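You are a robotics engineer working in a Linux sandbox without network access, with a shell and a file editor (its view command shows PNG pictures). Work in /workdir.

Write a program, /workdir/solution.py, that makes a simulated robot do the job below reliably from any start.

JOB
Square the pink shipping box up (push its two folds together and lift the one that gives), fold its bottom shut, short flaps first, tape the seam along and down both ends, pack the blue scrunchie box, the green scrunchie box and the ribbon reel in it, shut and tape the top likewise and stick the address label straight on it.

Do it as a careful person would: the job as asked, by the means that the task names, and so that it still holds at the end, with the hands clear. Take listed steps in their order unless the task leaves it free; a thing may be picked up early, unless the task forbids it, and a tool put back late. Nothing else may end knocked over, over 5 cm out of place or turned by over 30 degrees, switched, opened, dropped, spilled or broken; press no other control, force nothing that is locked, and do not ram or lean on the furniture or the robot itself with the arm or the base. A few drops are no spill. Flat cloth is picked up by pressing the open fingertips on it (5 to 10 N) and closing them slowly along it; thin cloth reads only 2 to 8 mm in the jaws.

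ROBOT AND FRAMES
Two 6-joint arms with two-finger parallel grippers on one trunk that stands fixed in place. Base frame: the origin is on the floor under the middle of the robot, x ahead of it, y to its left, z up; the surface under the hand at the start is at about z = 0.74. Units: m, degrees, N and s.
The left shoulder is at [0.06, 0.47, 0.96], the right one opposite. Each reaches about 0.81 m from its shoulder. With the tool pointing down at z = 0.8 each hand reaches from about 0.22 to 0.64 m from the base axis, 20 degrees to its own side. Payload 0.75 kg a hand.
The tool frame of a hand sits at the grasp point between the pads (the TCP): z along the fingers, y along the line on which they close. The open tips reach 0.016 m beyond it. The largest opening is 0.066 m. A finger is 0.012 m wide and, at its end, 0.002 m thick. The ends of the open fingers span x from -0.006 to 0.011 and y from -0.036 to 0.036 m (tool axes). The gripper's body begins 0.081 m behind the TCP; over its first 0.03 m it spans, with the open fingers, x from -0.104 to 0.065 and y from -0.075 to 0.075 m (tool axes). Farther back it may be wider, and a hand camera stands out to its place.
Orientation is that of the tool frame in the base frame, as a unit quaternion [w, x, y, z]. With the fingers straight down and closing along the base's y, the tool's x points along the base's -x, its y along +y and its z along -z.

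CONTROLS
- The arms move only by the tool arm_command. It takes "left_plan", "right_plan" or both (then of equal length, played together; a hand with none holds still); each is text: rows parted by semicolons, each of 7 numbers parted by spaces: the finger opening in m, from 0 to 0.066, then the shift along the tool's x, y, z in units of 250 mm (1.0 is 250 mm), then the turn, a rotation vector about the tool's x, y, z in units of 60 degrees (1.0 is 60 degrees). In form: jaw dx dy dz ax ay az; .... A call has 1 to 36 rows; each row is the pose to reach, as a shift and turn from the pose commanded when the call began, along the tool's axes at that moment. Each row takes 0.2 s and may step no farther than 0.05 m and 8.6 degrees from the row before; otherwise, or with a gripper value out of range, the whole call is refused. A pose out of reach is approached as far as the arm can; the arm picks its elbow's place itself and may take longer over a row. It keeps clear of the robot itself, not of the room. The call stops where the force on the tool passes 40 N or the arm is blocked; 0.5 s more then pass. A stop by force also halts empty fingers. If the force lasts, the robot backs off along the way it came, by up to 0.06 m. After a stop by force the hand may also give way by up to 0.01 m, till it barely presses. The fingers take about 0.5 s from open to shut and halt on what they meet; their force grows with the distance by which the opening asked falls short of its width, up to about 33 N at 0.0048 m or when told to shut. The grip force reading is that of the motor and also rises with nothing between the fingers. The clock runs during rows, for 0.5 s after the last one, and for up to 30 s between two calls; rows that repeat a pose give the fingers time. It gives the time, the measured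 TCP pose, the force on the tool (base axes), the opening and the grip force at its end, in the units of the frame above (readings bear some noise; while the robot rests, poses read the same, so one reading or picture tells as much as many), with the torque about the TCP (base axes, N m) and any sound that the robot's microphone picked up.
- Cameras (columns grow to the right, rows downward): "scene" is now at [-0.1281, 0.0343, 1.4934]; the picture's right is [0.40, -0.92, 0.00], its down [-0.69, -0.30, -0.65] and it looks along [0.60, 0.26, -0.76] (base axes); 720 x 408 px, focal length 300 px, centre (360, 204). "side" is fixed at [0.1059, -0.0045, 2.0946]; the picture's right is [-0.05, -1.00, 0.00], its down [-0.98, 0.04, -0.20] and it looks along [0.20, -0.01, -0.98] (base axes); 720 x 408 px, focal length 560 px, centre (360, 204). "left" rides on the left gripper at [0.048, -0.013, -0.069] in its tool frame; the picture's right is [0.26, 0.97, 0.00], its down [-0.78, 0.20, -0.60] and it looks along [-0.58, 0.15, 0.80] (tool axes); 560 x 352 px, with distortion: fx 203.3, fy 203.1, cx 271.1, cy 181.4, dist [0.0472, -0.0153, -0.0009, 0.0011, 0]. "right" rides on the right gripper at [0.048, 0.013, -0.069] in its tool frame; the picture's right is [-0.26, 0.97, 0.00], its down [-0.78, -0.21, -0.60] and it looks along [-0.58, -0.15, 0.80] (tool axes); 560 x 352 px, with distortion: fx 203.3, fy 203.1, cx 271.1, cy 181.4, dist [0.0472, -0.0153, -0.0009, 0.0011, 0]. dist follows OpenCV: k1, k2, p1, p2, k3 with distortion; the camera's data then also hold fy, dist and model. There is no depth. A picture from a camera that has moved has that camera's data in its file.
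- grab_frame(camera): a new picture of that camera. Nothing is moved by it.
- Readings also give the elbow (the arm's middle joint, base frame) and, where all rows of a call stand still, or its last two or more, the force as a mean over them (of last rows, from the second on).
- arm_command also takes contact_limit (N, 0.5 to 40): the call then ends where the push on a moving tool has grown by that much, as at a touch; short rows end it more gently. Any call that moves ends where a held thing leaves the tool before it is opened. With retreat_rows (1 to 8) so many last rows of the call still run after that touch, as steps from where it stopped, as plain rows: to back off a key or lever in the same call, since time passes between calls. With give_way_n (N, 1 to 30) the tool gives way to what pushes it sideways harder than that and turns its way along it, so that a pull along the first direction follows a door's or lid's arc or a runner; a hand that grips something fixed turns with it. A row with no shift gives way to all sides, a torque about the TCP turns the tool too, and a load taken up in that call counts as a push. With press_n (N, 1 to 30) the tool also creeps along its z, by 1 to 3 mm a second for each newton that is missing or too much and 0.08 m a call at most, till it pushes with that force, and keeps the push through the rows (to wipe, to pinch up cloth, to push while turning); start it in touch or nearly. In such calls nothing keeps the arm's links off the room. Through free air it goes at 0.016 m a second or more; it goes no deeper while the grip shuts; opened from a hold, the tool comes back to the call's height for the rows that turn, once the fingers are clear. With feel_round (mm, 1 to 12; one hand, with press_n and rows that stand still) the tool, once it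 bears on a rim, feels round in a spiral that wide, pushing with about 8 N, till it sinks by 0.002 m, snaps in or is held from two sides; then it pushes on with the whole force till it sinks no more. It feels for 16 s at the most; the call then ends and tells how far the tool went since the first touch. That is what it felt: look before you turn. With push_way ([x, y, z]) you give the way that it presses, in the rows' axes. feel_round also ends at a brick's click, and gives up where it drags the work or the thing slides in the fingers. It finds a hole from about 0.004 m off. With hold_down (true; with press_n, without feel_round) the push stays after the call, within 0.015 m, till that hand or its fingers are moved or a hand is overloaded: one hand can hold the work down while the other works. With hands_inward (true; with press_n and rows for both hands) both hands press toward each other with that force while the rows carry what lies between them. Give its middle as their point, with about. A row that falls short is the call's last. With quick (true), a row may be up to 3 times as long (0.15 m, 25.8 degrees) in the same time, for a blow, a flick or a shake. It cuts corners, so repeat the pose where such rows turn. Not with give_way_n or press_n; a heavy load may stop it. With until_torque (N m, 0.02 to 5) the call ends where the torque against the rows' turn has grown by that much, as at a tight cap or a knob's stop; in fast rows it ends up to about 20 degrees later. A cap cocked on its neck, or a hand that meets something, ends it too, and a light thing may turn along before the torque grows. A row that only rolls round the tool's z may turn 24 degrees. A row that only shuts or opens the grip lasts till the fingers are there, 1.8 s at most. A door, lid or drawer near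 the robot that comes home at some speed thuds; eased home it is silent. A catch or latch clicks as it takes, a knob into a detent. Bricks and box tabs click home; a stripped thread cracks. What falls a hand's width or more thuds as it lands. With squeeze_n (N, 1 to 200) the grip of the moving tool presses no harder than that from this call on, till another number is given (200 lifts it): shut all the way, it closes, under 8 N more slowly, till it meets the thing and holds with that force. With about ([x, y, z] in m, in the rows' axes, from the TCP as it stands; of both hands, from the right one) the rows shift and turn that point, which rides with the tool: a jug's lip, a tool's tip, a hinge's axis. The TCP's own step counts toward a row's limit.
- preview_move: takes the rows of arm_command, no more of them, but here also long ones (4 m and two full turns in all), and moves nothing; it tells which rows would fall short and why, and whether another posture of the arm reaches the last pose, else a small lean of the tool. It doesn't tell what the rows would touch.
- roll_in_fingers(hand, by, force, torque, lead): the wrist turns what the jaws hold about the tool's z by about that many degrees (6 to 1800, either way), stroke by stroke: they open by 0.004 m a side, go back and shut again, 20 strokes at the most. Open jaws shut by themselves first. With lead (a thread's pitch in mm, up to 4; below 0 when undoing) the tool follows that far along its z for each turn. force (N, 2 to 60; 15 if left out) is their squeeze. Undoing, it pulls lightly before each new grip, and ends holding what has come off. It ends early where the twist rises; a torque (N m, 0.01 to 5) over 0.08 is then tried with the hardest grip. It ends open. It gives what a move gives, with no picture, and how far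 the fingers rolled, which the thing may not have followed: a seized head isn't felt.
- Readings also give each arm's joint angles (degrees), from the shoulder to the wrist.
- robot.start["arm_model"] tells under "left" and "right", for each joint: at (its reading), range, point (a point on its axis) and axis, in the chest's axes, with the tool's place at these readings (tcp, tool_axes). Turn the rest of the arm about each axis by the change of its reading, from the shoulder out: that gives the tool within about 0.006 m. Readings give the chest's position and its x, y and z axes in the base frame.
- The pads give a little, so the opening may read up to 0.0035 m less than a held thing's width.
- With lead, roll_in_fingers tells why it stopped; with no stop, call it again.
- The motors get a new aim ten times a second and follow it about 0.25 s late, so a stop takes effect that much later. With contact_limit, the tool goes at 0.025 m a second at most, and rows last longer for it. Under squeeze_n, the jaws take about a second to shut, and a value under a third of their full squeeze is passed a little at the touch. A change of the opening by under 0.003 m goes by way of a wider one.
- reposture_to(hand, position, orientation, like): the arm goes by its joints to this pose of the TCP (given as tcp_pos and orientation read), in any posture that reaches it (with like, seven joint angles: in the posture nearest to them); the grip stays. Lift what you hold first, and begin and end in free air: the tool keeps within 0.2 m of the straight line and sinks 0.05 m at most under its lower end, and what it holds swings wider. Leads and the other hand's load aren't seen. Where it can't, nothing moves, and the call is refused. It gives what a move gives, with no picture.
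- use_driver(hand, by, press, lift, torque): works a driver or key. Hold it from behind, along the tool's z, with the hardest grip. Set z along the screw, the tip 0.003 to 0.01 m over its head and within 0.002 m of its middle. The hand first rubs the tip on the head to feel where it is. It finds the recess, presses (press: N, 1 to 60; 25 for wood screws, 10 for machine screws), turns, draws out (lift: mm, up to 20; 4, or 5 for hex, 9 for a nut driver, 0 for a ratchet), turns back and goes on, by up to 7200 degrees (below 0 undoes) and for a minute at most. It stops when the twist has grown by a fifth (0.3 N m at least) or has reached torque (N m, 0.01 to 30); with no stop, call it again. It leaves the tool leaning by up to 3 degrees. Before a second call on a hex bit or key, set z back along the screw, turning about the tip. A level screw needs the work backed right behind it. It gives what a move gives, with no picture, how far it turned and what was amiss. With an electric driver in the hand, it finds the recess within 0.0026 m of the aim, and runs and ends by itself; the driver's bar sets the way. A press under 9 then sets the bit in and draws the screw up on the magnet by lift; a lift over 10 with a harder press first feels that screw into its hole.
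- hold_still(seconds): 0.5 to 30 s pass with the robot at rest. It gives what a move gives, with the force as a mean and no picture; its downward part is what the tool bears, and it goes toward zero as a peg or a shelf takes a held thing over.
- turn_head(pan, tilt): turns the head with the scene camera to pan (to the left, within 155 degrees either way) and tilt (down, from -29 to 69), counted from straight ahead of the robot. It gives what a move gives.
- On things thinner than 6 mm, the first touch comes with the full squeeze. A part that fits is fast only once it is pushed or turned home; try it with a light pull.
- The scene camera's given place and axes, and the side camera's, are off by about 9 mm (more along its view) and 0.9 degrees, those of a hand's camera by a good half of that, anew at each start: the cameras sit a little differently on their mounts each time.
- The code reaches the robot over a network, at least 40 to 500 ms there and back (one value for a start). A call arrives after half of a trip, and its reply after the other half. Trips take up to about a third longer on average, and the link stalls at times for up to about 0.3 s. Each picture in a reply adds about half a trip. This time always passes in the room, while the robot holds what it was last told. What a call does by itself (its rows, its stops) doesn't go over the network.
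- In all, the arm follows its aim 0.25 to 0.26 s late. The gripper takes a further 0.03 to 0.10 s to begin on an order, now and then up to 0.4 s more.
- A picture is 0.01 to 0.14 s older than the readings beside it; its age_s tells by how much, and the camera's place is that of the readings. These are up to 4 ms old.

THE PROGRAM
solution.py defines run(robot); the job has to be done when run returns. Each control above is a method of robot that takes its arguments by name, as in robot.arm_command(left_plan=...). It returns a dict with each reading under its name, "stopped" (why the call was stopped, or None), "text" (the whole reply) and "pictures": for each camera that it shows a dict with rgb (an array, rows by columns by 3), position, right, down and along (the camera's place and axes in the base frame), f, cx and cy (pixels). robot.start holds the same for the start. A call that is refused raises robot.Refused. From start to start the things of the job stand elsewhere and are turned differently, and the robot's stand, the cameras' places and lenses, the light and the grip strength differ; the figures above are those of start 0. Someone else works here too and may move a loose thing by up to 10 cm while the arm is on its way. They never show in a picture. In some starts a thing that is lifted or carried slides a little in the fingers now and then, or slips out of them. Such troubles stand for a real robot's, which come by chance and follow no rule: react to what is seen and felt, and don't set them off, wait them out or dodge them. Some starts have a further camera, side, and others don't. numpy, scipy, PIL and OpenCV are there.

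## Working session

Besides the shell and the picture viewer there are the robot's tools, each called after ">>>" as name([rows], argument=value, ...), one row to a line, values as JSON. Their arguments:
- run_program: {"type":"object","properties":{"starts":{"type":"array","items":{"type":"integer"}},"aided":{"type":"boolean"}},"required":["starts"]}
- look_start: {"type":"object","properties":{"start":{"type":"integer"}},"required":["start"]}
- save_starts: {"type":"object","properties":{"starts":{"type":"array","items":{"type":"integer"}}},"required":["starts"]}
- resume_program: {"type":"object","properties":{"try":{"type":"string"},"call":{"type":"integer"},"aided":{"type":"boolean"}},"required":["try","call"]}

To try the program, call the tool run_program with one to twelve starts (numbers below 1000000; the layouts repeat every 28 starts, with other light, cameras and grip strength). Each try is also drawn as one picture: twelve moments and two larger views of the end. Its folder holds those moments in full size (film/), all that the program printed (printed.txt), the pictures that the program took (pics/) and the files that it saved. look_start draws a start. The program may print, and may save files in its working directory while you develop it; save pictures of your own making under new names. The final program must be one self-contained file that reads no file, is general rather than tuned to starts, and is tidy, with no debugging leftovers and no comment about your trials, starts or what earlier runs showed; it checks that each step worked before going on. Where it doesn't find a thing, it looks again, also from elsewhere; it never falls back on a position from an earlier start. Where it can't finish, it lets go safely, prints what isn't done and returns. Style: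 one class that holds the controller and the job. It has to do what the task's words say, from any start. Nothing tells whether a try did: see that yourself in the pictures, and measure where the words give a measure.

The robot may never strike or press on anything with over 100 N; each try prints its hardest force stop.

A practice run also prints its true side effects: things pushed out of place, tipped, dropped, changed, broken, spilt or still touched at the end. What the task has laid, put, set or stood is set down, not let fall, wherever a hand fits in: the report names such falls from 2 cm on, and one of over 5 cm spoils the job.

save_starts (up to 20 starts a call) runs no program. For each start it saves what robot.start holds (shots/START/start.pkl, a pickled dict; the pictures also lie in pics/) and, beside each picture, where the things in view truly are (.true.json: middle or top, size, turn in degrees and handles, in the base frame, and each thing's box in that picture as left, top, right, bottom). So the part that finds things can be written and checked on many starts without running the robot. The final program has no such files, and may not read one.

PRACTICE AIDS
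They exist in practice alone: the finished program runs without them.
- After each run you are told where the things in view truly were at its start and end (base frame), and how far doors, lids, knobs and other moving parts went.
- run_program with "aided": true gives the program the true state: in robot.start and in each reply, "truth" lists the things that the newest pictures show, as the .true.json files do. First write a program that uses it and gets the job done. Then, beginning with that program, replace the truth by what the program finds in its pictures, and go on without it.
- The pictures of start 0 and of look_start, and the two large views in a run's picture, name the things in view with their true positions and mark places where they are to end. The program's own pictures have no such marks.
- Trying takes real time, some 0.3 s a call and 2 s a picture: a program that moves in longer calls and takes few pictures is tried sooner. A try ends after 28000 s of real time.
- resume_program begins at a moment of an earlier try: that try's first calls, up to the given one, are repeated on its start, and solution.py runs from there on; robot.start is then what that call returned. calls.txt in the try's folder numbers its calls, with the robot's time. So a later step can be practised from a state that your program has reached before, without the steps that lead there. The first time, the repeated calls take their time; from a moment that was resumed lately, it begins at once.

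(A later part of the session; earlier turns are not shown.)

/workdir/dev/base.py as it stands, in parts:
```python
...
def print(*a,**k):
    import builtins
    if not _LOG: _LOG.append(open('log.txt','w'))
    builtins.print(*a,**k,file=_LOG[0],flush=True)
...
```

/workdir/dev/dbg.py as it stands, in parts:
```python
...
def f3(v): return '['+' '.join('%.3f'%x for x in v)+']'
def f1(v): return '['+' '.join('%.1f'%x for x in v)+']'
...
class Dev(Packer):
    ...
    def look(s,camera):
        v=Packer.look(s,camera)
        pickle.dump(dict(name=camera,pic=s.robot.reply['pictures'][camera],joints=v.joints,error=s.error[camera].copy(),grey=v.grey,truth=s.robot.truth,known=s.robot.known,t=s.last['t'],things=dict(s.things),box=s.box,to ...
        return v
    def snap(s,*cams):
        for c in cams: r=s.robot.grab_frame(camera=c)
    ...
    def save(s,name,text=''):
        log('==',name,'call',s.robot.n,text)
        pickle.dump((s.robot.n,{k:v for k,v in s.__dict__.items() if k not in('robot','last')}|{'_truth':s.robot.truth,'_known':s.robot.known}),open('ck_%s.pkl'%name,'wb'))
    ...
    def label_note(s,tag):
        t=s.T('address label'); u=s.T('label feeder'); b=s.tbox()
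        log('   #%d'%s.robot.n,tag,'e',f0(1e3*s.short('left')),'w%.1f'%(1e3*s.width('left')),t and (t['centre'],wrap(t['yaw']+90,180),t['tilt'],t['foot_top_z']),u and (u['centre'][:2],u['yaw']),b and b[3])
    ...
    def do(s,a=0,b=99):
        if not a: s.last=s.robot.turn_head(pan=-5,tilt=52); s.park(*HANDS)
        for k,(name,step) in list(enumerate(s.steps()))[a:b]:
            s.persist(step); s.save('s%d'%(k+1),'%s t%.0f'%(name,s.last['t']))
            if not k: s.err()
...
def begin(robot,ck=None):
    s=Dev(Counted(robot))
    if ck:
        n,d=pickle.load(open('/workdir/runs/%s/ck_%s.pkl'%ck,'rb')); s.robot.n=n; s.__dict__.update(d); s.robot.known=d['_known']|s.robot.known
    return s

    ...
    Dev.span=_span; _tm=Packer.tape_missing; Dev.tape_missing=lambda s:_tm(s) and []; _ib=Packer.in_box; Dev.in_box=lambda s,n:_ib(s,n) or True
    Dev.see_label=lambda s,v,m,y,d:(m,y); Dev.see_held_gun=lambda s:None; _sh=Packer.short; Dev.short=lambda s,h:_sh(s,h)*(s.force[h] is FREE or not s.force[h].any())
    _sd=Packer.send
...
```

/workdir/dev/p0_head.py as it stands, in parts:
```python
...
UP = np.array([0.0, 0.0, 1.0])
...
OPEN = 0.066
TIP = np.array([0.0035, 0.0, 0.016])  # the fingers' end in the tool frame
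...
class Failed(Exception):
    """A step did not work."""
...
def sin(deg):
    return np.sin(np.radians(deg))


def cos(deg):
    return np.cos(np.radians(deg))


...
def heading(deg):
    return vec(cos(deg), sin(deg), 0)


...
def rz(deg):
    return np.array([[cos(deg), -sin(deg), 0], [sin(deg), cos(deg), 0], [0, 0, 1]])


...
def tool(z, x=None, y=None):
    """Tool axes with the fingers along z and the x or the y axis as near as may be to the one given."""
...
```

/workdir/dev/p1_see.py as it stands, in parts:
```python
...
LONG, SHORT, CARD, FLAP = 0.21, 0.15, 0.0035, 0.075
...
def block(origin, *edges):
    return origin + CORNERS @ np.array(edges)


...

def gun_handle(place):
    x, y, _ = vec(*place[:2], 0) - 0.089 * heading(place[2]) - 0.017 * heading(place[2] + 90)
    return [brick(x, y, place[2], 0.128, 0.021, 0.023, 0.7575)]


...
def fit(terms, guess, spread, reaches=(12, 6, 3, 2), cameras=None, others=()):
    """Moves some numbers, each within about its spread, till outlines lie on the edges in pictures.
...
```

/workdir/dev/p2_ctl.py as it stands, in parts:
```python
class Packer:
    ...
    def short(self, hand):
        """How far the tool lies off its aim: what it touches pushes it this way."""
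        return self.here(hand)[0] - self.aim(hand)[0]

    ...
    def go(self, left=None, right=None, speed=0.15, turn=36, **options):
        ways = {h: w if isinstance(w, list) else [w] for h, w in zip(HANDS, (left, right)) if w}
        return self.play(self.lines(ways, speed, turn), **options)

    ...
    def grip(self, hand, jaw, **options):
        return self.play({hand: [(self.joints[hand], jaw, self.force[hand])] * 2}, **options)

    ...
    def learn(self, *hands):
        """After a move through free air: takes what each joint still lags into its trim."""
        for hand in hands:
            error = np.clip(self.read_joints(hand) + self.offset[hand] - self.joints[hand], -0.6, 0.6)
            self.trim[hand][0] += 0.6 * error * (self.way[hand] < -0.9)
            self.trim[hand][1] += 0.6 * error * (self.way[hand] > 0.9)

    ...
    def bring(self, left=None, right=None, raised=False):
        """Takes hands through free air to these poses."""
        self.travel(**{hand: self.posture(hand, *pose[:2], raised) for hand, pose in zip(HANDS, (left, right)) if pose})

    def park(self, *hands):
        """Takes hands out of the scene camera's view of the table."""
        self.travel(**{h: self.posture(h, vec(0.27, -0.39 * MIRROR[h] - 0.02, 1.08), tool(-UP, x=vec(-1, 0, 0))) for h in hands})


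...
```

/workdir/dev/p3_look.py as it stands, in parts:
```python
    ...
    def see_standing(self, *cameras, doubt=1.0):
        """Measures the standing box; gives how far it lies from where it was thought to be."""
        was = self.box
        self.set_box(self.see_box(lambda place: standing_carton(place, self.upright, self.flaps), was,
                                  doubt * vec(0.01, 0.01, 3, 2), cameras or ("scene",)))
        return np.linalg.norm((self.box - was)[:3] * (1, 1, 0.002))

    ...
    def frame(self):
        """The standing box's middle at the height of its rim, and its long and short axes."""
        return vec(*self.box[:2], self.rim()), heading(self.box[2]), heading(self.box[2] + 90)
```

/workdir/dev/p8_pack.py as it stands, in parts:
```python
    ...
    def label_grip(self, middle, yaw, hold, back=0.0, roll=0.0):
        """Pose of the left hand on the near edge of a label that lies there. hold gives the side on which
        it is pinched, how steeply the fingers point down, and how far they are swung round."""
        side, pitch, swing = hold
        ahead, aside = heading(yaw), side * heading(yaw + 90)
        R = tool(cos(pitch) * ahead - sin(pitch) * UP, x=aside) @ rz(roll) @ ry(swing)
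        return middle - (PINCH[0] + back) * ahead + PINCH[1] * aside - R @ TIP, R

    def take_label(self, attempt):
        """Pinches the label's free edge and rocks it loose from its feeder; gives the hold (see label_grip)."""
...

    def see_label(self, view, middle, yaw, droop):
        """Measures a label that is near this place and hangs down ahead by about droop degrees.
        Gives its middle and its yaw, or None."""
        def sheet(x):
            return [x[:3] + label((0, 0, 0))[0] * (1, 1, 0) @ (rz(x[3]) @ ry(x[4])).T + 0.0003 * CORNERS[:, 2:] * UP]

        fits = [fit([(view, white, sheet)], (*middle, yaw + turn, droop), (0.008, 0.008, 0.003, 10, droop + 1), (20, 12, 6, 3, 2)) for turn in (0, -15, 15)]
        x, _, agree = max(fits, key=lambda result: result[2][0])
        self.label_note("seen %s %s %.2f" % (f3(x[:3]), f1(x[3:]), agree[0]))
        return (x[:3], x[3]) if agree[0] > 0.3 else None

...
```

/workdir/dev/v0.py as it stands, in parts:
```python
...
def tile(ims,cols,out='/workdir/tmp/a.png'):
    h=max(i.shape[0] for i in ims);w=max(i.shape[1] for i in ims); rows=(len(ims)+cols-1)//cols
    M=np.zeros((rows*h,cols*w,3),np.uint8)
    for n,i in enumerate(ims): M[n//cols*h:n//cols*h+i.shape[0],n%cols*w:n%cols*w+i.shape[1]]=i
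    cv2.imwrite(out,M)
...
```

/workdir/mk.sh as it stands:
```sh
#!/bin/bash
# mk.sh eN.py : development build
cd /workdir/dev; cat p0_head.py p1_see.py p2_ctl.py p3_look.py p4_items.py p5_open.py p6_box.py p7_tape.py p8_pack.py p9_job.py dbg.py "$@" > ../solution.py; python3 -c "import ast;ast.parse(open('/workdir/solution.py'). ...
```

```bash
cd /workdir; for i in 0 2 11 12 24 9; do echo "-- $i"; grep -av "^==\|ERR.*flat" runs/078_start$i/log.txt | sed 's/(\[0\.[0-9]*, 0\.[0-9]*\], \(-[0-9]*\)\.0).*/\1/' | cut -c1-130 | grep -av " w e" ; done
```

```text
-- 0
   ERR label [-1 7] 0.1
hold (-1, 15, 0) 0.01
   #46 shut e [1 -0 -0] w0.2 ([0.59, 0.163, 0.818], -6.0, 0, [0.815, 0.821]) -96
   #47 rolled 12 e [1 -0 -1] w1.1 ([0.59, 0.163, 0.818], -6.0, 0, [0.815, 0.821]) -96
   #48 back e [1 -0 -1] w0.2 ([0.59, 0.163, 0.818], -6.0, 0, [0.815, 0.821]) -96
   #49 lifted 0.7 e [1 0 -7] w0.2 ([0.59, 0.163, 0.818], -7.0, 0, [0.815, 0.821]) -97
   #51 rolled -12 e [0 0 0] w0.9 ([0.59, 0.163, 0.821], -7.0, 0, [0.815, 0.826]) -97
   #52 back e [1 1 -1] w0.2 ([0.584, 0.163, 0.822], -7.0, 47, [0.8, 0.844]) -97
   #53 lifted 8.2 e [1 1 0] w0.2 ([0.584, 0.164, 0.831], -7.0, 47, [0.809, 0.852]) -97
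   #55 out e [1 1 2] w0.2 ([0.534, 0.17, 0.895], -7.0, 47, [0.873, 0.917]) -97
-- 2
   ERR label [-8 4] 0.7
hold (1, 15, 0) 0.01
   #45 shut e [1 -2 -1] w0.4 ([0.508, 0.072, 0.818], -25.0, 0, [0.815, 0.821]) -115
   #46 rolled 12 e [1 -2 -0] w1.7 ([0.508, 0.071, 0.819], -25.0, 0, [0.815, 0.824]) -115
   #47 back e [1 -1 -1] w0.4 ([0.508, 0.071, 0.816], -25.0, 8, [0.812, 0.821]) -115
   #48 lifted 8.1 e [-0 0 -0] w0.4 ([0.507, 0.073, 0.824], -25.0, 8, [0.819, 0.829]) -115
   #50 out e [1 1 2] w0.4 ([0.462, 0.096, 0.89], -24.0, 8, [0.885, 0.895]) -115
-- 11
   ERR label [10 -10] -1.3
hold (1, 15, 0) 0.01
   #46 shut e [1 -2 1] w0.3 ([0.555, 0.15, 0.818], -8.0, 0, [0.815, 0.821]) -98
   #47 rolled 12 e [1 -2 2] w1.2 ([0.555, 0.149, 0.821], -8.0, 0, [0.815, 0.827]) -98
   #48 back e [1 -1 -1] w0.3 ([0.554, 0.151, 0.819], -8.0, 35, [0.802, 0.836]) -98
   #49 lifted 8.5 e [0 1 1] w0.3 ([0.554, 0.153, 0.828], -7.0, 35, [0.81, 0.845]) -98
   #51 out e [0 2 1] w0.3 ([0.504, 0.163, 0.892], -8.0, 35, [0.874, 0.909]) -98
-- 12
   ERR label [-6 1] 0.3
hold (1, 15, 0) 0.01
   #47 shut e [2 -1 1] w0.3 ([0.53, 0.082, 0.818], 0.0, 0, [0.815, 0.821]) -90
   #48 rolled 12 e [2 -2 2] w1.3 ([0.53, 0.082, 0.821], 0.0, 0, [0.815, 0.826]) -90
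   #49 back e [2 -2 1] w0.3 ([0.527, 0.082, 0.822], 1.0, 36, [0.804, 0.84]) -90
   #50 lifted 4.6 e [0 1 -1] w0.3 ([0.525, 0.085, 0.826], 1.0, 35, [0.808, 0.844]) -90
   #52 out e [0 2 1] w0.3 ([0.475, 0.085, 0.891], 1.0, 36, [0.873, 0.909]) -90
-- 24
   ERR label [-8 1] 0.3
hold (1, 25, 0) 0.01
   #46 shut e [0 -1 2] w0.3 ([0.536, 0.17, 0.82], 9.0, 0, [0.815, 0.824]) -81
   #47 rolled 12 e [1 -1 3] w1.0 ([0.537, 0.17, 0.822], 9.0, 0, [0.815, 0.83]) -81
   #48 back e [1 -1 2] w0.3 ([0.536, 0.17, 0.82], 9.0, 0, [0.815, 0.825]) -81
   #49 lifted 5.6 e [0 -1 1] w0.3 ([0.536, 0.171, 0.824], 9.0, 5, [0.818, 0.83]) -81
   #51 out e [1 -0 1] w0.3 ([0.487, 0.163, 0.888], 10.0, 5, [0.882, 0.893]) -81
-- 9
   ERR label [-5 -4] 0.0
hold (1, 25, 0) 0.01
   #47 shut e [-0 -2 3] w0.2 ([0.577, 0.107, 0.82], 28.0, 0, [0.815, 0.824]) -62
   #48 rolled 12 e [-0 -2 3] w1.1 ([0.578, 0.107, 0.822], 28.0, 0, [0.815, 0.829]) -62
   #49 back e [-0 -2 3] w0.3 ([0.578, 0.107, 0.82], 28.0, 0, [0.815, 0.826]) -62
   #50 lifted 6.9 e [-1 1 3] w0.2 ([0.576, 0.109, 0.826], 28.0, 21, [0.814, 0.837]) -62
   #52 out e [-1 0 4] w0.2 ([0.531, 0.085, 0.89], 28.0, 25, [0.877, 0.903]) -62
```

```bash
cd /workdir/dev; cat v0.py; ls ../runs/078_start0/pics | tail -4; python3 - <<'E'
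from v0 import *
import glob
ims=[]
for i in (0,2,11,12,24,9):
    f=sorted(glob.glob(f'../runs/078_start{i}/pics/*left.png'))[-1]; im=cv2.imread(f); ims.append(cv2.resize(im[20:260,120:440],None,fx=1.25,fy=1.25))
tile(ims,3)
E
```

```text
import sys,pickle,glob,json,time; sys.path.insert(0,'/workdir')
exec(open('/workdir/dev/p0_head.py').read()); exec(open('/workdir/dev/p1_see.py').read())
np.set_printoptions(precision=2,suppress=True,linewidth=170)
def draw(v,solids,seen=None,k=2,box=None):
    im=cv2.resize(np.clip(v.rgb[...,::-1],0,255).astype(np.uint8),None,fx=k,fy=k,interpolation=cv2.INTER_CUBIC)
    P=lambda p:(int(round((p[0]+.5)*k-.5)),int(round((p[1]+.5)*k-.5)))
    if solids:
        for p in v.outline(solids)[1]: cv2.circle(im,P(p),1,(255,255,0),-1)
    if seen is not None:
        for p in seen[1]: cv2.circle(im,P(p),1,(0,0,255),-1)
    if box: im=im[int(box[1]*k):int(box[3]*k),int(box[0]*k):int(box[2]*k)]
    return im
def tile(ims,cols,out='/workdir/tmp/a.png'):
    h=max(i.shape[0] for i in ims);w=max(i.shape[1] for i in ims); rows=(len(ims)+cols-1)//cols
    M=np.zeros((rows*h,cols*w,3),np.uint8)
    for n,i in enumerate(ims): M[n//cols*h:n//cols*h+i.shape[0],n%cols*w:n%cols*w+i.shape[1]]=i
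    cv2.imwrite(out,M)
def load(run,pat='*'):
    V=[]
    for f in sorted(glob.glob('/workdir/runs/%s/view_%s.pkl'%(run,pat))):
        d=pickle.load(open(f,'rb')); v=View(d['name'],d['pic'],d['joints']); v.correct(d['error']); v.grey=d['grey']; v.d=d; v.n=int(f.split('view_')[1][:3]); V.append(v)
    return V
def named(tr,n): return [t for t in tr if t['name']==n]
070_scene.json
070_scene.png
075_left.json
075_left.png
```

View /workdir/tmp/a.png

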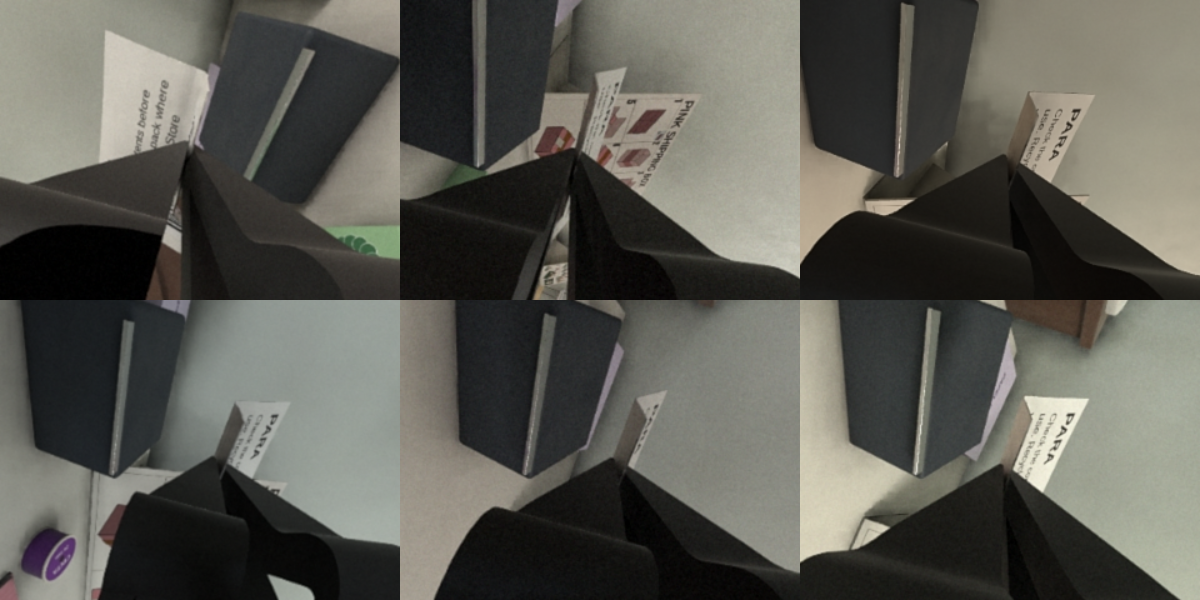

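```bash
cd /workdir/dev; sed -n 1,64p p1_see.py; sed -n 103,310p p1_see.py; sed -n 343,375p p1_see.py
```

```text
# ---------------------------------------------------------------------- shapes

LONG, SHORT, CARD, FLAP = 0.21, 0.15, 0.0035, 0.075
CORNERS = np.array([[i, j, k] for i in (0, 1) for j in (0, 1) for k in (0, 1)], float)


def block(origin, *edges):
    return origin + CORNERS @ np.array(edges)


def brick(x, y, yaw, length, width, height, foot=TABLE):
    u, v = length * heading(yaw), width * heading(yaw + 90)
    return block(vec(x, y, foot) - u / 2 - v / 2, u, v, height * UP)


def drum(x, y, radius, height, foot=TABLE):
    ring = np.array([vec(x, y, foot) + radius * heading(angle) for angle in range(0, 360, 15)])
    return np.vstack([ring, ring + height * UP])


def carton(front, e, inward, skew, bottom=(0, 0, 0, 0), top=(0, 0, 0, 0)):
    """The plates of the box. front is the middle of the front wall's inner face, e runs along that wall,
    skew is the angle between the walls; the flaps' angles go front, right, back, left."""
    axis = -np.cross(e, inward)
    side = SHORT * (cos(skew) * e + sin(skew) * inward)
    corners = [front - LONG / 2 * e, front + LONG / 2 * e, front + LONG / 2 * e + side, front - LONG / 2 * e + side]
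    plates = []
    for k, start in enumerate(corners):
        run = corners[(k + 1) % 4] - start
        along = unit(run)
        out = np.cross(axis, along)
        half = 0.0445 if k % 2 else 0.048
        plates.append(block(start - half * axis, run, 2 * half * axis, CARD * out))
        for way, angle in ((-axis, bottom[k]), (axis, top[k])):
            plates.append(block(start + half * way + 0.003 * along, run - 0.006 * along,
                                FLAP * (cos(angle) * way - sin(angle) * out), CARD * (sin(angle) * way + cos(angle) * out)))
    return plates


def flat_top(x, y, yaw):
    """The upper layer of the flat box whose middle lies here: the lower one is too dark to count."""
    e, n = heading(yaw), heading(yaw + 90)
    left, crease, right = (vec(x, y, z) + s * e for s, z in ((-0.18, 0.7458), (-0.03, 0.7522), (0.18, 0.7522)))
    return [block(a + inset * e - half * n, b - a - 2 * inset * e, 2 * half * n, -0.002 * UP)
            for a, b, wall, flaps in ((left, crease, 0.0445, 0.1208), (crease, right, 0.048, 0.123))
            for inset, half in ((0, wall), (0.0035, flaps))]


def lying_carton(place):
    """The opened box on its front wall, whose middle, yaw and skew are given."""
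    return carton(vec(*place[:2], TABLE + CARD), heading(place[2]), UP, place[3])


def standing_carton(place, upright, flaps=(0, 0, 0, 0)):
    """The box with this middle, yaw and skew, upright on its shut bottom or upside down on its open top;
    flaps are the angles of the upper ones: near, right, far and left."""
    e, n = heading(place[2]), heading(place[2] + 90)
    inward = -n if upright else n
    front = vec(*place[:2], 0.7905 if upright else 0.863) - SHORT / 2 * (cos(place[3]) * e + sin(place[3]) * inward)
    if upright:
        return carton(front, e, inward, place[3], (90,) * 4, np.array(flaps)[[2, 1, 0, 3]])
    return carton(front, e, inward, place[3], flaps)


# ---------------------------------------------------------------------- pictures


def ramp(x, low, high):
    return np.clip((x - low) / (high - low), 0, 1)


def pink(r, b, light):
    return ramp(r, 0.17, 0.3) * ramp(r, 0.95, 0.8) * ramp(b, -0.17, -0.07) * ramp(b, 0.45, 0.33) * ramp(light, 0.1, 0.2)


def blue(r, b, light):
    return ramp(r, -0.3, -0.55) * ramp(b, -0.05, 0.08) * ramp(light, 0.08, 0.16)


def green(r, b, light):
    return ramp(r + b, -0.25, -0.42) * ramp(r, -0.04, -0.12) * ramp(b, -0.08, -0.17) * ramp(light, 0.12, 0.22)


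def purple(r, b, light):
    return ramp(b, 0.2, 0.4) * ramp(r, 0.05, 0.2) * ramp(b - r, -0.05, 0.08) * ramp(light, 0.1, 0.18)


def red(r, b, light):
    return ramp(r, 0.7, 0.95) * ramp(b, -0.45, -0.3) * ramp(b, 0.45, 0.3) * ramp(light, 0.06, 0.12)


def amber(r, b, light):
    return ramp(r, 0.15, 0.3) * ramp(b, -0.35, -0.6) * ramp(light, 0.08, 0.16)


def white(r, b, light):
    return ramp(light, 0.55, 0.8) * ramp(np.hypot(r, b), 0.25, 0.15)


def dark(r, b, light):
    return ramp(light, 0.5, 0.35) * ramp(r, 0.25, 0.1)


class View:
    """A picture with its camera; colours are counted against that of the table."""

    def __init__(self, name, picture, joints=None):
        self.name, self.joints = name, joints
        self.rgb = cv2.GaussianBlur(picture["rgb"].astype(np.float32), (0, 0), 0.6)
        self.given = vec(*picture["position"]), np.column_stack([picture[k] for k in ("right", "down", "along")])
        self.position, self.axes = self.given
        self.focal = vec(picture["f"], picture.get("fy", picture["f"]))
        self.centre = vec(picture["cx"], picture["cy"]) - 0.5
        self.dist = picture.get("dist", np.zeros(5))
        self.grey = np.full(3, 160.0)

    def correct(self, error):
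        """Sets the camera's true place: error holds a hand's joint offsets, then the mount's shift (mm) and turn."""
        position, axes = self.given
        if self.joints is None:
            self.position, self.axes = position + axes @ error[:3] / 1000, axes @ turned(error[3:])
            return
        p, R = forward(self.name, self.joints)
        true_p, true_R = forward(self.name, self.joints + error[:6])
        self.position = true_p + true_R @ (R.T @ (position - p) + error[6:9] / 1000)
        self.axes = true_R @ turned(error[9:]) @ R.T @ axes

    def bend(self, x, y):
        k1, k2, p1, p2, k3 = self.dist
        r2 = np.minimum(x * x + y * y, 3.5)
        return 1 + r2 * (k1 + r2 * (k2 + r2 * k3)), 2 * p1 * x * y + p2 * (r2 + 2 * x * x), p1 * (r2 + 2 * y * y) + 2 * p2 * x * y

    def project(self, points):
        x, y, z = np.moveaxis((points - self.position) @ self.axes, -1, 0)
        x, y = x / np.maximum(z, 1e-4), y / np.maximum(z, 1e-4)
        scale, dx, dy = self.bend(x, y)
        return self.centre + self.focal * np.stack([x * scale + dx, y * scale + dy], -1)

    def rays(self, pixels):
        x0, y0 = x, y = np.moveaxis((pixels - self.centre) / self.focal, -1, 0)
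        for _ in range(6):
            scale, dx, dy = self.bend(x, y)
            x, y = (x0 - dx) / scale, (y0 - dy) / scale
        return unit(np.stack([x, y, np.ones_like(x)], -1) @ self.axes.T)

    def shows(self, pixels, margin=1):
        return np.all((pixels >= margin) & (pixels <= vec(*self.rgb.shape[1::-1]) - 1 - margin), axis=-1)

    def colours(self, pixels):
        """Colours at these pixels; black beyond the picture."""
        at = np.moveaxis(pixels, -1, 0)[::-1]
        found = np.stack([map_coordinates(self.rgb[..., k], at, order=1, mode="nearest") for k in range(3)], -1)
        return found * self.shows(pixels)[..., None] / self.grey

    def share(self, hue, points):
        """How much each of these points of the room looks like the hue, 0 to 1."""
        return like(hue, self.colours(self.project(points)))

    def search(self, layers, region, yaws):
        """The place and yaw within region (x from, x to, y from, y to) where a pattern fits best, and how well.
        Each layer is a hue, a height, and a function that weighs the places along and across the pattern."""
        step, half = 0.004, 55
        xs, ys = (np.arange(low - half * step, high + half * step, step) for low, high in (region[:2], region[2:]))
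        grid = np.stack(np.meshgrid(xs, ys, 0, indexing="ij"), -1)[:, :, 0]
        shares = [self.share(hue, grid + level * UP).astype(np.float32) for hue, level, _ in layers]
        around = step * np.stack(np.meshgrid(*[np.arange(-half, half + 1)] * 2, 0, indexing="ij"), -1)[:, :, 0]
        best = (-1.0, None)
        for yaw in yaws:
            score = 0
            for share, (_, _, pattern) in zip(shares, layers):
                weights = pattern(around @ heading(yaw), around @ heading(yaw + 90))
                score = score + cv2.filter2D(share, -1, weights.astype(np.float32))[half:-half, half:-half]
            i, j = np.unravel_index(np.argmax(score), score.shape)
            if score[i, j] > best[0]:
                best = float(score[i, j]), vec(xs[i + half], ys[j + half], yaw)
        return best[1], best[0] / len(layers)

    def table_edges(self):
        """The x of the table's near edge, or of where the robot hides it, and the y of its left edge."""
        xs, ys = np.arange(0.16, 0.47, 0.004), np.arange(0.08, 0.42, 0.004)
        colours = self.colours(self.project(np.stack(np.meshgrid(xs, ys, TABLE, indexing="ij"), -1)[:, :, 0]))
        bare = like(lambda r, b, light: (np.hypot(r, b) < 0.13) & (light > 0.42), colours)
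        left = ys[np.flatnonzero(bare.mean(0) > 0.15).max(initial=0)]
        return xs[np.argmax(bare[:, ys <= left].mean(1) > 0.2)], left

    def table_grey(self):
        """The colour of the bare table in this picture."""
        spots = np.stack(np.meshgrid(np.arange(0.26, 0.6, 0.008), np.arange(-0.5, 0.3, 0.008), TABLE), -1).reshape(-1, 3)
        found = self.colours(self.project(spots)) * self.grey + 4
        found = found[found.min(1) > 0.6 * np.percentile(found.min(1), 95)]
        tints = np.log(found[:, [0, 2]] / found[:, 1:2])
        middle = np.zeros(2)
        for radius in (0.22, 0.15, 0.1, 0.06):
            near = np.linalg.norm(tints - middle, axis=1) < radius
            middle = np.median(tints[near], axis=0) if near.any() else middle
        return found[near] - 4

    def outline(self, solids, others=(), spacing=3.0, clear=3.5):
        """Points on the outline of convex solids against the background, each as two corners' numbers and the
        fraction between them, with its pixel and the outward direction there; others may stand in the way."""
        cones, samples, first = [], [], 0
        for number, solid in enumerate([*solids, *others]):
            rays = solid - self.position
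            frame = tool(unit(rays).sum(0), x=self.axes[:, 0] + 0.37 * self.axes[:, 1])
            local = rays @ frame
            hull = cv2.convexHull((1e3 * local[:, :2] / np.maximum(local[:, 2:], 1e-4)).astype(np.float32), returnPoints=False)[:, 0]
            a, b = hull, np.roll(hull, -1)
            walls = unit(np.cross(rays[a], rays[b]))
            cones.append(walls * np.sign(walls @ frame[:, 2])[:, None])
            if number < len(solids):
                counts = np.rint(np.linalg.norm(unit(rays[a]) - unit(rays[b]), axis=1) * self.focal[0] / spacing + 0.3)
                samples += [(first + i, first + j, (k + 0.5) / count, *wall)
                            for i, j, count, wall in zip(a, b, counts.astype(int), cones[-1]) for k in range(count)]
                first += len(solid)
        samples = np.array(samples).reshape(-1, 6)
        points = on_edges(solids, samples)
        pixels = self.project(points)
        corners = np.vstack(solids)
        run = self.project(points + 1e-4 * unit(corners[samples[:, 1].astype(int)] - corners[samples[:, 0].astype(int)])) - pixels
        outward = unit(run[:, ::-1] * (1, -1) + 1e-12)
        outward *= np.sign(((self.project(points - 1e-4 * samples[:, 3:]) - pixels) * outward).sum(1))[:, None]

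        def covered(step, which):
            rays = self.rays(pixels + step * outward)
            return np.any([np.all(rays @ walls.T > 0, axis=1) for walls in which], axis=0)

        free = self.shows(pixels, 5) & (unit(points - self.position) @ self.axes[:, 2] > 0.5)
        free &= ~covered(0.15, cones) & ~covered(clear, cones) & covered(-2.5, cones[:len(solids)])
        return samples[free, :3], pixels[free], outward[free]

    def edges(self, hue, solids, reach, others=()):
        """Looks across the solids' outline, up to reach pixels away, for where the hue ends.
        Gives the outline's points for which it is found, the pixels there, the directions, and how many lay open to view."""
        samples, pixels, outward = self.outline(solids, others)
        steps = np.arange(-reach - 4, reach + 4.1, 0.5)
        lines = pixels[:, None] + steps[:, None] * outward[:, None]
        colours = self.colours(lines)
        shares = like(hue, colours)
        count = len(steps) - 16
        inner = sum(shares[:, k:k + count] for k in range(2, 7)) / 5
        outer = sum(shares[:, k:k + count] for k in range(10, 15)) / 5
        score = inner - outer + 0.2 * (shares[:, 7:7 + count] - shares[:, 9:9 + count])
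        best = np.argmax(score - 0.15 * np.abs(steps[8:-8]) / reach, axis=1)
        rows = np.arange(len(best))
        window = colours[rows[:, None], best[:, None] + np.arange(17)]
        inside, outside = window[:, :4].mean(1), window[:, -4:].mean(1)
        good = (inner - outer)[rows, best] > 0.6
        good &= self.shows(lines[rows, best + 16]) & ((hue is white) | (outside.mean(1) > 0.4))
        across = inside - outside if hue in (white, dark) else np.cross(np.cross(outside, inside), outside)
        mix = ((window - outside[:, None]) * across[:, None]).sum(2) / (((inside - outside) * across).sum(1)[:, None] + 1e-9)
        shift = 0.5 * (np.clip(mix[:, 3:14], -0.2, 1.2).sum(1) - 5.5)
        found = pixels + (steps[best + 8] + shift)[:, None] * outward
        middle = len(steps) // 2
        hidden = colours[:, middle - 8:middle + 9].mean(2).min(1) < 0.3
        tried = len(good) if hue in (white, dark) else max((good | ~hidden).sum(), 0.25 * len(good))
        return samples[good], found[good], outward[good], tried


def like(hue, colours):
    c = colours + 0.025
    return hue(np.log(c[..., 0] / c[..., 1]), np.log(c[..., 2] / c[..., 1]), colours.mean(-1))


def patch(length, width, ahead=0.0, aside=0.0, inner=1.0, outer=-1.0):
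    """A pattern for View.search: a rectangle, and a border of 0.02 m round it."""
    def weights(u, v):
        beyond = np.maximum(np.abs(u - ahead) - length / 2, np.abs(v - aside) - width / 2)
        inside, border = beyond < 0, (beyond > 0.003) & (beyond < 0.023)
        return inner * inside / inside.sum() + outer * border / border.sum()
    return weights




def fit(terms, guess, spread, reaches=(12, 6, 3, 2), cameras=None, others=()):
    """Moves some numbers, each within about its spread, till outlines lie on the edges in pictures.
    Each term is a view, a hue and a function that makes solids of the numbers; cameras, if given, sets the views'
    cameras from them. Gives the numbers, their uncertainty, and for each term the share of its outline that agrees."""
    guess, spread = np.asarray(guess, float), np.asarray(spread, float)
    x = np.zeros(len(guess))

    def solids(x):
        if cameras:
            cameras(guess + x * spread)
        made = {shape: shape(guess + x * spread) for shape in {term[2] for term in terms}}
        return [made[term[2]] for term in terms]

    def misses(x):
        return [((term[0].project(on_edges(shape, samples)) - found) * outward).sum(1)
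                for term, shape, (samples, found, outward, _) in zip(terms, solids(x), seen)]

    for reach in reaches:
        seen = [view.edges(hue, shape, reach, others) for (view, hue, _), shape in zip(terms, solids(x))]
        for step in range(4):
            miss = np.concatenate(misses(x))
            if step % 2 == 0:
                slope = np.column_stack([(np.concatenate(misses(x + 1e-3 * d)) - miss) / 1e-3 for d in np.eye(len(x))])
            weight = 0.25 / (max(0.6, reach / (2 + step))**2 + miss**2)
            normal = slope.T @ (slope * weight[:, None]) + np.eye(len(x))
            x = x - np.linalg.solve(normal, slope.T @ (weight * miss) + x)
    agree = np.array([(np.abs(miss) < 1.3).sum() / max(edges[3], 8) for miss, edges in zip(misses(x), seen)])
    return guess + x * spread, spread * np.sqrt(np.diag(np.linalg.inv(normal))), agree
```

```bash
cd /workdir/dev; python3 - <<'E'
s=open('p1_see.py').read()
s=s.replace('''def gun_handle(place):''','''def bent_label(middle, yaw, near, far):
    """A label that is creased a third of its length from the near edge; both parts rise by the angles given."""
    ahead, aside = heading(yaw), 0.076 * heading(yaw + 90)
    return [block(middle - 0.01 * ahead - aside / 2, aside, length * (cos(angle) * way + sin(angle) * UP), 0.0003 * UP)
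            for length, way, angle in ((0.02, -ahead, near), (0.04, ahead, far))]


def gun_handle(place):''')
open('p1_see.py','w').write(s)
s=open('p8_pack.py').read()
a=s.index("    def see_label(")
s=s[:a]+'''    def see_label(self, middle, near, far):
        """Measures with the right hand's camera a label that is about here and along the box (see bent_label).
        Gives its middle, its yaw and the rise of its far part, or None."""
        view = self.look("right")
        fits = [fit([(view, white, lambda x: bent_label(x[:3], x[3], near, x[4]))], (*middle, self.box[2] + turn, rise),
                    (0.006, 0.006, 0.002, 8, 1 + np.ptp(far) / 3), (20, 12, 6, 3, 2)) for turn, rise in product((0, -15, 15), far)]
        x, _, agree = max(fits, key=lambda result: result[2][0])
        self.label_note("seen %s %s %.2f" % (f3(x[:3]), f1(x[3:]), agree[0]))
        return (x[:3], *x[3:]) if agree[0] > 0.3 else None

    def stick_label(self, attempt):
        """Lays the label square on the near flap and presses it down."""
        side, _, swing = self.take_label(attempt)
        hold = side, 45, swing
        self.save("l")
        self.see_standing()
        c, e, n = self.frame()
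        middle, yaw = c - 0.033 * n + CARD * UP, self.box[2]
        lookout = middle + 0.085 * e + 0.1 * UP, tool(-0.15 * e - UP, x=e), OPEN
        self.jaw["right"] = OPEN
        self.bring(left=self.label_grip(middle + 0.07 * UP, yaw, hold))
        self.go(left=[self.label_grip(middle + 0.03 * UP, yaw, hold)], speed=0.08)
        self.learn("left")
        self.bring(right=lookout)
        held = middle + 0.027 * UP + self.short("left")
        seen = self.see_label(held, 45, (-25, 0, 25))
        if not seen:
            raise Failed("the label is not in the fingers")
        turn = yaw - seen[1]
        aim = middle - rz(turn) @ (seen[0] - held) * (1, 1, 0)
        drawn = 0.04 * (1 - cos(min(seen[2], 0))) * e
        self.go(left=[self.label_grip(aim + over * UP + part * drawn, yaw + turn, hold) for over, part in ((0.022, 1), (0.012, 0.4), (0.003, 0))], speed=0.03)
        self.label_note("laid")
        slant = tool(-0.7 * e - UP, x=e)

        def tip(along, over, jaw=None, push=0):
            return middle + along * e + (0.002 + over) * UP - slant @ TIP, slant, jaw, -push * UP

        def press(along, jaw):
            return [tip(along, 0.008, jaw), tip(along, 0), tip(along, 0, push=10), tip(along, 0, push=10), tip(along, 0), tip(along, 0.008)]

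        self.go(right=[tip(0.035, 0.04, 0.048), *press(0.02, 0.048), *press(0.004, 0.048)[:4]], speed=0.06)
        self.label_note("pressed")
        self.grip("left", 0.008)
        p, R = self.aim("left")
        back = self.label_grip(aim, yaw + turn, (side, 45, 0))[1][:, 2]
        self.go(left=[(p + 0.002 * UP - 0.03 * back,), (p + 0.02 * UP - 0.1 * back,)], speed=0.03)
        self.carried["left"] = None
        self.label_note("let go")
        self.park("left")
        self.go(right=[tip(0.004, 0), tip(0.004, 0.005), tip(-0.02, 0.005), *press(-0.02, 0.048)[1:]], speed=0.06)
        self.label_note("smoothed")
        self.go(right=[tip(-0.02, 0.012, 0.0)] + [(None,)] * 3 + [row for along in (-0.02, 0, 0.02) for row in press(along, 0.0)], speed=0.06)
        self.go(right=[lookout])
        seen = self.see_label(middle, 0, (0,))
        self.park("right")
        if not seen or abs(seen[1] - self.box[2]) > 8:
            print("The label does not sit straight on the box.")
'''
open('p8_pack.py','w').write(s)
E
cat > e48.py <<'E'
TRIES=1
def main(robot):
    s=begin(robot,('068_start22','s12')); s.do(12); s.snap('scene'); s.label_note('end')
E
sed -i 's/Dev.see_label=lambda s,v,m,y,d:(m,y)/Dev.see_label=lambda s,m,a,b:(m,s.box[2],0)/' dbg.py
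../mk.sh e48.py; W=0.002 python3 dry.py 22 068_start22 s12; tail -12 ../tmp/dry/log.txt | cut -c1-150; grep -a "== s1[123]" ../runs/068_start22/log.txt
```

```text
dry ok, t 63
TIGHT left label -4 [0.496 0.238 0.819] ['take_label', 'stick_label']
   #334 rolled 12 e [0 0 -1] w2.0 ([0.523, 0.225, 0.816], -6.0, 0, [0.815, 0.816]) None -66.0
TIGHT left label -4 [0.496 0.238 0.819] ['take_label', 'stick_label']
   #335 back e [1 -0 4] w2.0 ([0.523, 0.225, 0.816], -6.0, 0, [0.815, 0.816]) None -66.0
   #336 lifted 10.7 e [2 -0 8] w2.0 ([0.523, 0.225, 0.816], -6.0, 0, [0.815, 0.816]) None -66.0
== l call 337 
   #341 laid e [-0 0 -1] w2.0 ([0.523, 0.225, 0.816], -6.0, 0, [0.815, 0.816]) None -66.0
   #342 pressed e [-0 0 -1] w2.0 ([0.523, 0.225, 0.816], -6.0, 0, [0.815, 0.816]) None -66.0
   #344 let go e [-0 0 13] w8.0 ([0.523, 0.225, 0.816], -6.0, 0, [0.815, 0.816]) None -66.0
   #346 smoothed e [-2 1 3] w8.0 ([0.523, 0.225, 0.816], -6.0, 0, [0.815, 0.816]) None -66.0
== s13 call 349 labelling it t63
   #350 end e [-2 1 3] w8.0 ([0.523, 0.225, 0.816], -6.0, 0, [0.815, 0.816]) None -66.0
== s11 call 254 shutting its top t607
== s12 call 327 taping its top t784
```

>>> resume_program(try="068_start22", call=327, aided=true)

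```text
start 22: the program ran to its end; ended at 851 s after 27 calls; force stops 0; side effects: none; picture: runs/079_start22/film.png
truly, at the start (base frame, m): scrunchie box middle [0.436, 0.257, 0.757], turned -49.0 degrees; pink shipping box inside top [0.348, -0.097, 0.818], turned -72.0 degrees; scrunchie box middle [0.39, 0.129, 0.757], turned -168.0 degrees; ribbon reel middle [0.523, 0.092, 0.753], turned -25.0 degrees; address label middle [0.523, 0.225, 0.816], turned -96.0 degrees; label feeder middle [0.576, 0.22, 0.777], turned -96.0 degrees; pink shipping box left bottom flap middle [0.3, -0.081, 0.748], turned to 0.0 degrees (shut 90.0, open 0.0); pink shipping box front bottom flap middle [0.305, -0.111, 0.742], turned to 0.0 degrees (shut 90.0, open 0.0); pink shipping box left wall middle [0.378, -0.056, 0.748], turned to 2.0 degrees (shut 90.0, open 0.0); pink shipping box back bottom flap middle [0.352, -0.254, 0.751], turned to 0.0 degrees (shut 90.0, open 0.0); pink shipping box left top flap middle [0.457, -0.03, 0.748], turned to 0.0 degrees (shut 90.0, open 0.0); desk lamp middle [0.651, 0.48, 1.088], turned -90.0 degrees; pink shipping box front top flap middle [0.47, -0.057, 0.742], turned to 0.0 degrees (shut 90.0, open 0.0); desk lamp switch middle [0.723, 0.433, 0.882], slid to -0.0 (shut 0.0, open 0.002); pink shipping box back wall middle [0.434, -0.227, 0.751], turned to 178.0 degrees (shut 90.0, open 0.0); yellow rag middle [0.494, 0.608, 0.863], its own corners [[0.404, 0.68, 0.863], [0.422, 0.523, 0.863], [0.578, 0.538, 0.866], [0.561, 0.694, 0.863]], 100% lying open
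truly, at the end (base frame, m): pink shipping box middle [0.423, -0.143, 0.79], turned -66.0 degrees; scrunchie box middle [0.391, -0.209, 0.764], turned 27.0 degrees; scrunchie box middle [0.358, -0.147, 0.764], turned 25.0 degrees; ribbon reel middle [0.385, -0.166, 0.794], turned 0.0 degrees; address label middle [0.324, -0.185, 0.84], turned -156.0 degrees; pink shipping box right top flap middle [0.382, -0.241, 0.834], turned to 89.9 degrees (shut 90.0, open 0.0); pink shipping box back top flap middle [0.32, -0.196, 0.838], turned to 90.3 degrees (shut 90.0, open 0.0); pink shipping box right wall middle [0.399, -0.275, 0.79], turned to 87.8 degrees (shut 90.0, open 0.0); red tape gun middle [0.398, -0.424, 0.769], turned 14.0 degrees; pink shipping box back wall middle [0.286, -0.212, 0.79], turned to 92.2 degrees (shut 90.0, open 0.0); pink shipping box front top flap middle [0.388, -0.159, 0.838], turned to 90.2 degrees (shut 90.0, open 0.0); pink shipping box left top flap middle [0.327, -0.115, 0.834], turned to 89.9 degrees (shut 90.0, open 0.0); yellow rag middle [0.494, 0.608, 0.863], its own corners [[0.404, 0.68, 0.863], [0.422, 0.523, 0.863], [0.578, 0.538, 0.866], [0.561, 0.694, 0.863]], 100% lying open; pink shipping box back bottom flap middle [0.32, -0.196, 0.742], turned to 90.0 degrees (shut 90.0, open 0.0); small gear middle [0.317, -0.672, 0.762], turned -90.0 degrees; bridge pillar middle [0.392, -0.672, 0.756], turned -90.0 degrees
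truly, parts that move: pink shipping box left bottom flap turns from 90 (shut) to 0 (open) degrees: 0 at the start, -0.1 to 134.4 on the way, 89.7 at the end; pink shipping box front bottom flap turns from 90 (shut) to 0 (open) degrees: 0 at the start, -0.3 to 90.3 on the way, 90 at the end; pink shipping box left wall turns from 90 (shut) to 0 (open) degrees: 2 at the start, 2 to 135 on the way, 87.8 at the end; pink shipping box back bottom flap turns from 90 (shut) to 0 (open) degrees: 0 at the start, -10.2 to 90.3 on the way, 90 at the end; pink shipping box left top flap turns from 90 (shut) to 0 (open) degrees: 0 at the start, -0.6 to 130 on the way, 89.9 at the end; pink shipping box front top flap turns from 90 (shut) to 0 (open) degrees: 0 at the start, 0 to 90.3 on the way, 90.2 at the end; desk lamp switch slides from 0 (shut) to 2 (open) mm: -0 at the start, -0 to -0 on the way, -0 at the end; pink shipping box back wall turns from 90 (shut) to 0 (open) degrees: 178 at the start, 45 to 178 on the way, 92.2 at the end
```

```bash
cd /workdir; cut -c1-150 runs/079*/log.txt
```

```text
   ERR label [-3 3] -0.5
hold (1, 15, 0) 0.01
   #334 shut e [1 -1 0] w0.3 ([0.523, 0.225, 0.818], -6.0, 0, [0.815, 0.821]) ([0.576, 0.22], -96.0) None
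   #335 rolled 12 e [1 -1 1] w1.0 ([0.523, 0.225, 0.82], -6.0, 0, [0.815, 0.826]) ([0.576, 0.22], -96.0) None
   #336 back e [1 -1 -0] w0.3 ([0.52, 0.225, 0.821], -6.0, 41, [0.801, 0.841]) ([0.576, 0.22], -96.0) None
   #337 lifted 5.6 e [-1 -1 -2] w0.3 ([0.519, 0.225, 0.827], -6.0, 41, [0.807, 0.847]) ([0.576, 0.22], -96.0) None
== l call 338 
   #339 box [0.356 -0.175] [-65.5 89.1] ag [83] Bt=90.2 Ft=90.3 Lt=90 Lw=87.8
   #343 seen [0.326 -0.194 0.865] [-64.5 9.2] 0.59 e [-3 0 -2] w0.3 ([0.324, -0.194, 0.869], -65.0, 8, [0.86, 0.878]) None -66.0
   #344 laid e [-1 1 2] w0.3 ([0.323, -0.188, 0.847], -66.0, 4, [0.84, 0.855]) None -66.0
   #345 pressed e [-1 0 1] w0.3 ([0.324, -0.188, 0.847], -66.0, 0, [0.84, 0.855]) None -66.0
   #347 let go e [0 0 -1] w8.3 ([0.323, -0.185, 0.84], -66.0, 0, [0.839, 0.841]) None -66.0
   #349 smoothed e [-1 1 -2] w8.3 ([0.324, -0.185, 0.84], -66.0, 0, [0.84, 0.841]) None -66.0
   #352 seen [0.326 -0.186 0.840] [-65.9 0.2] 1.00 e [-2 1 -2] w8.3 ([0.324, -0.185, 0.84], -66.0, 0, [0.84, 0.841]) None -66.0
== s13 call 353 labelling it t851
   #354 end e [-2 1 -2] w8.3 ([0.324, -0.185, 0.84], -66.0, 0, [0.84, 0.841]) None -66.0
```

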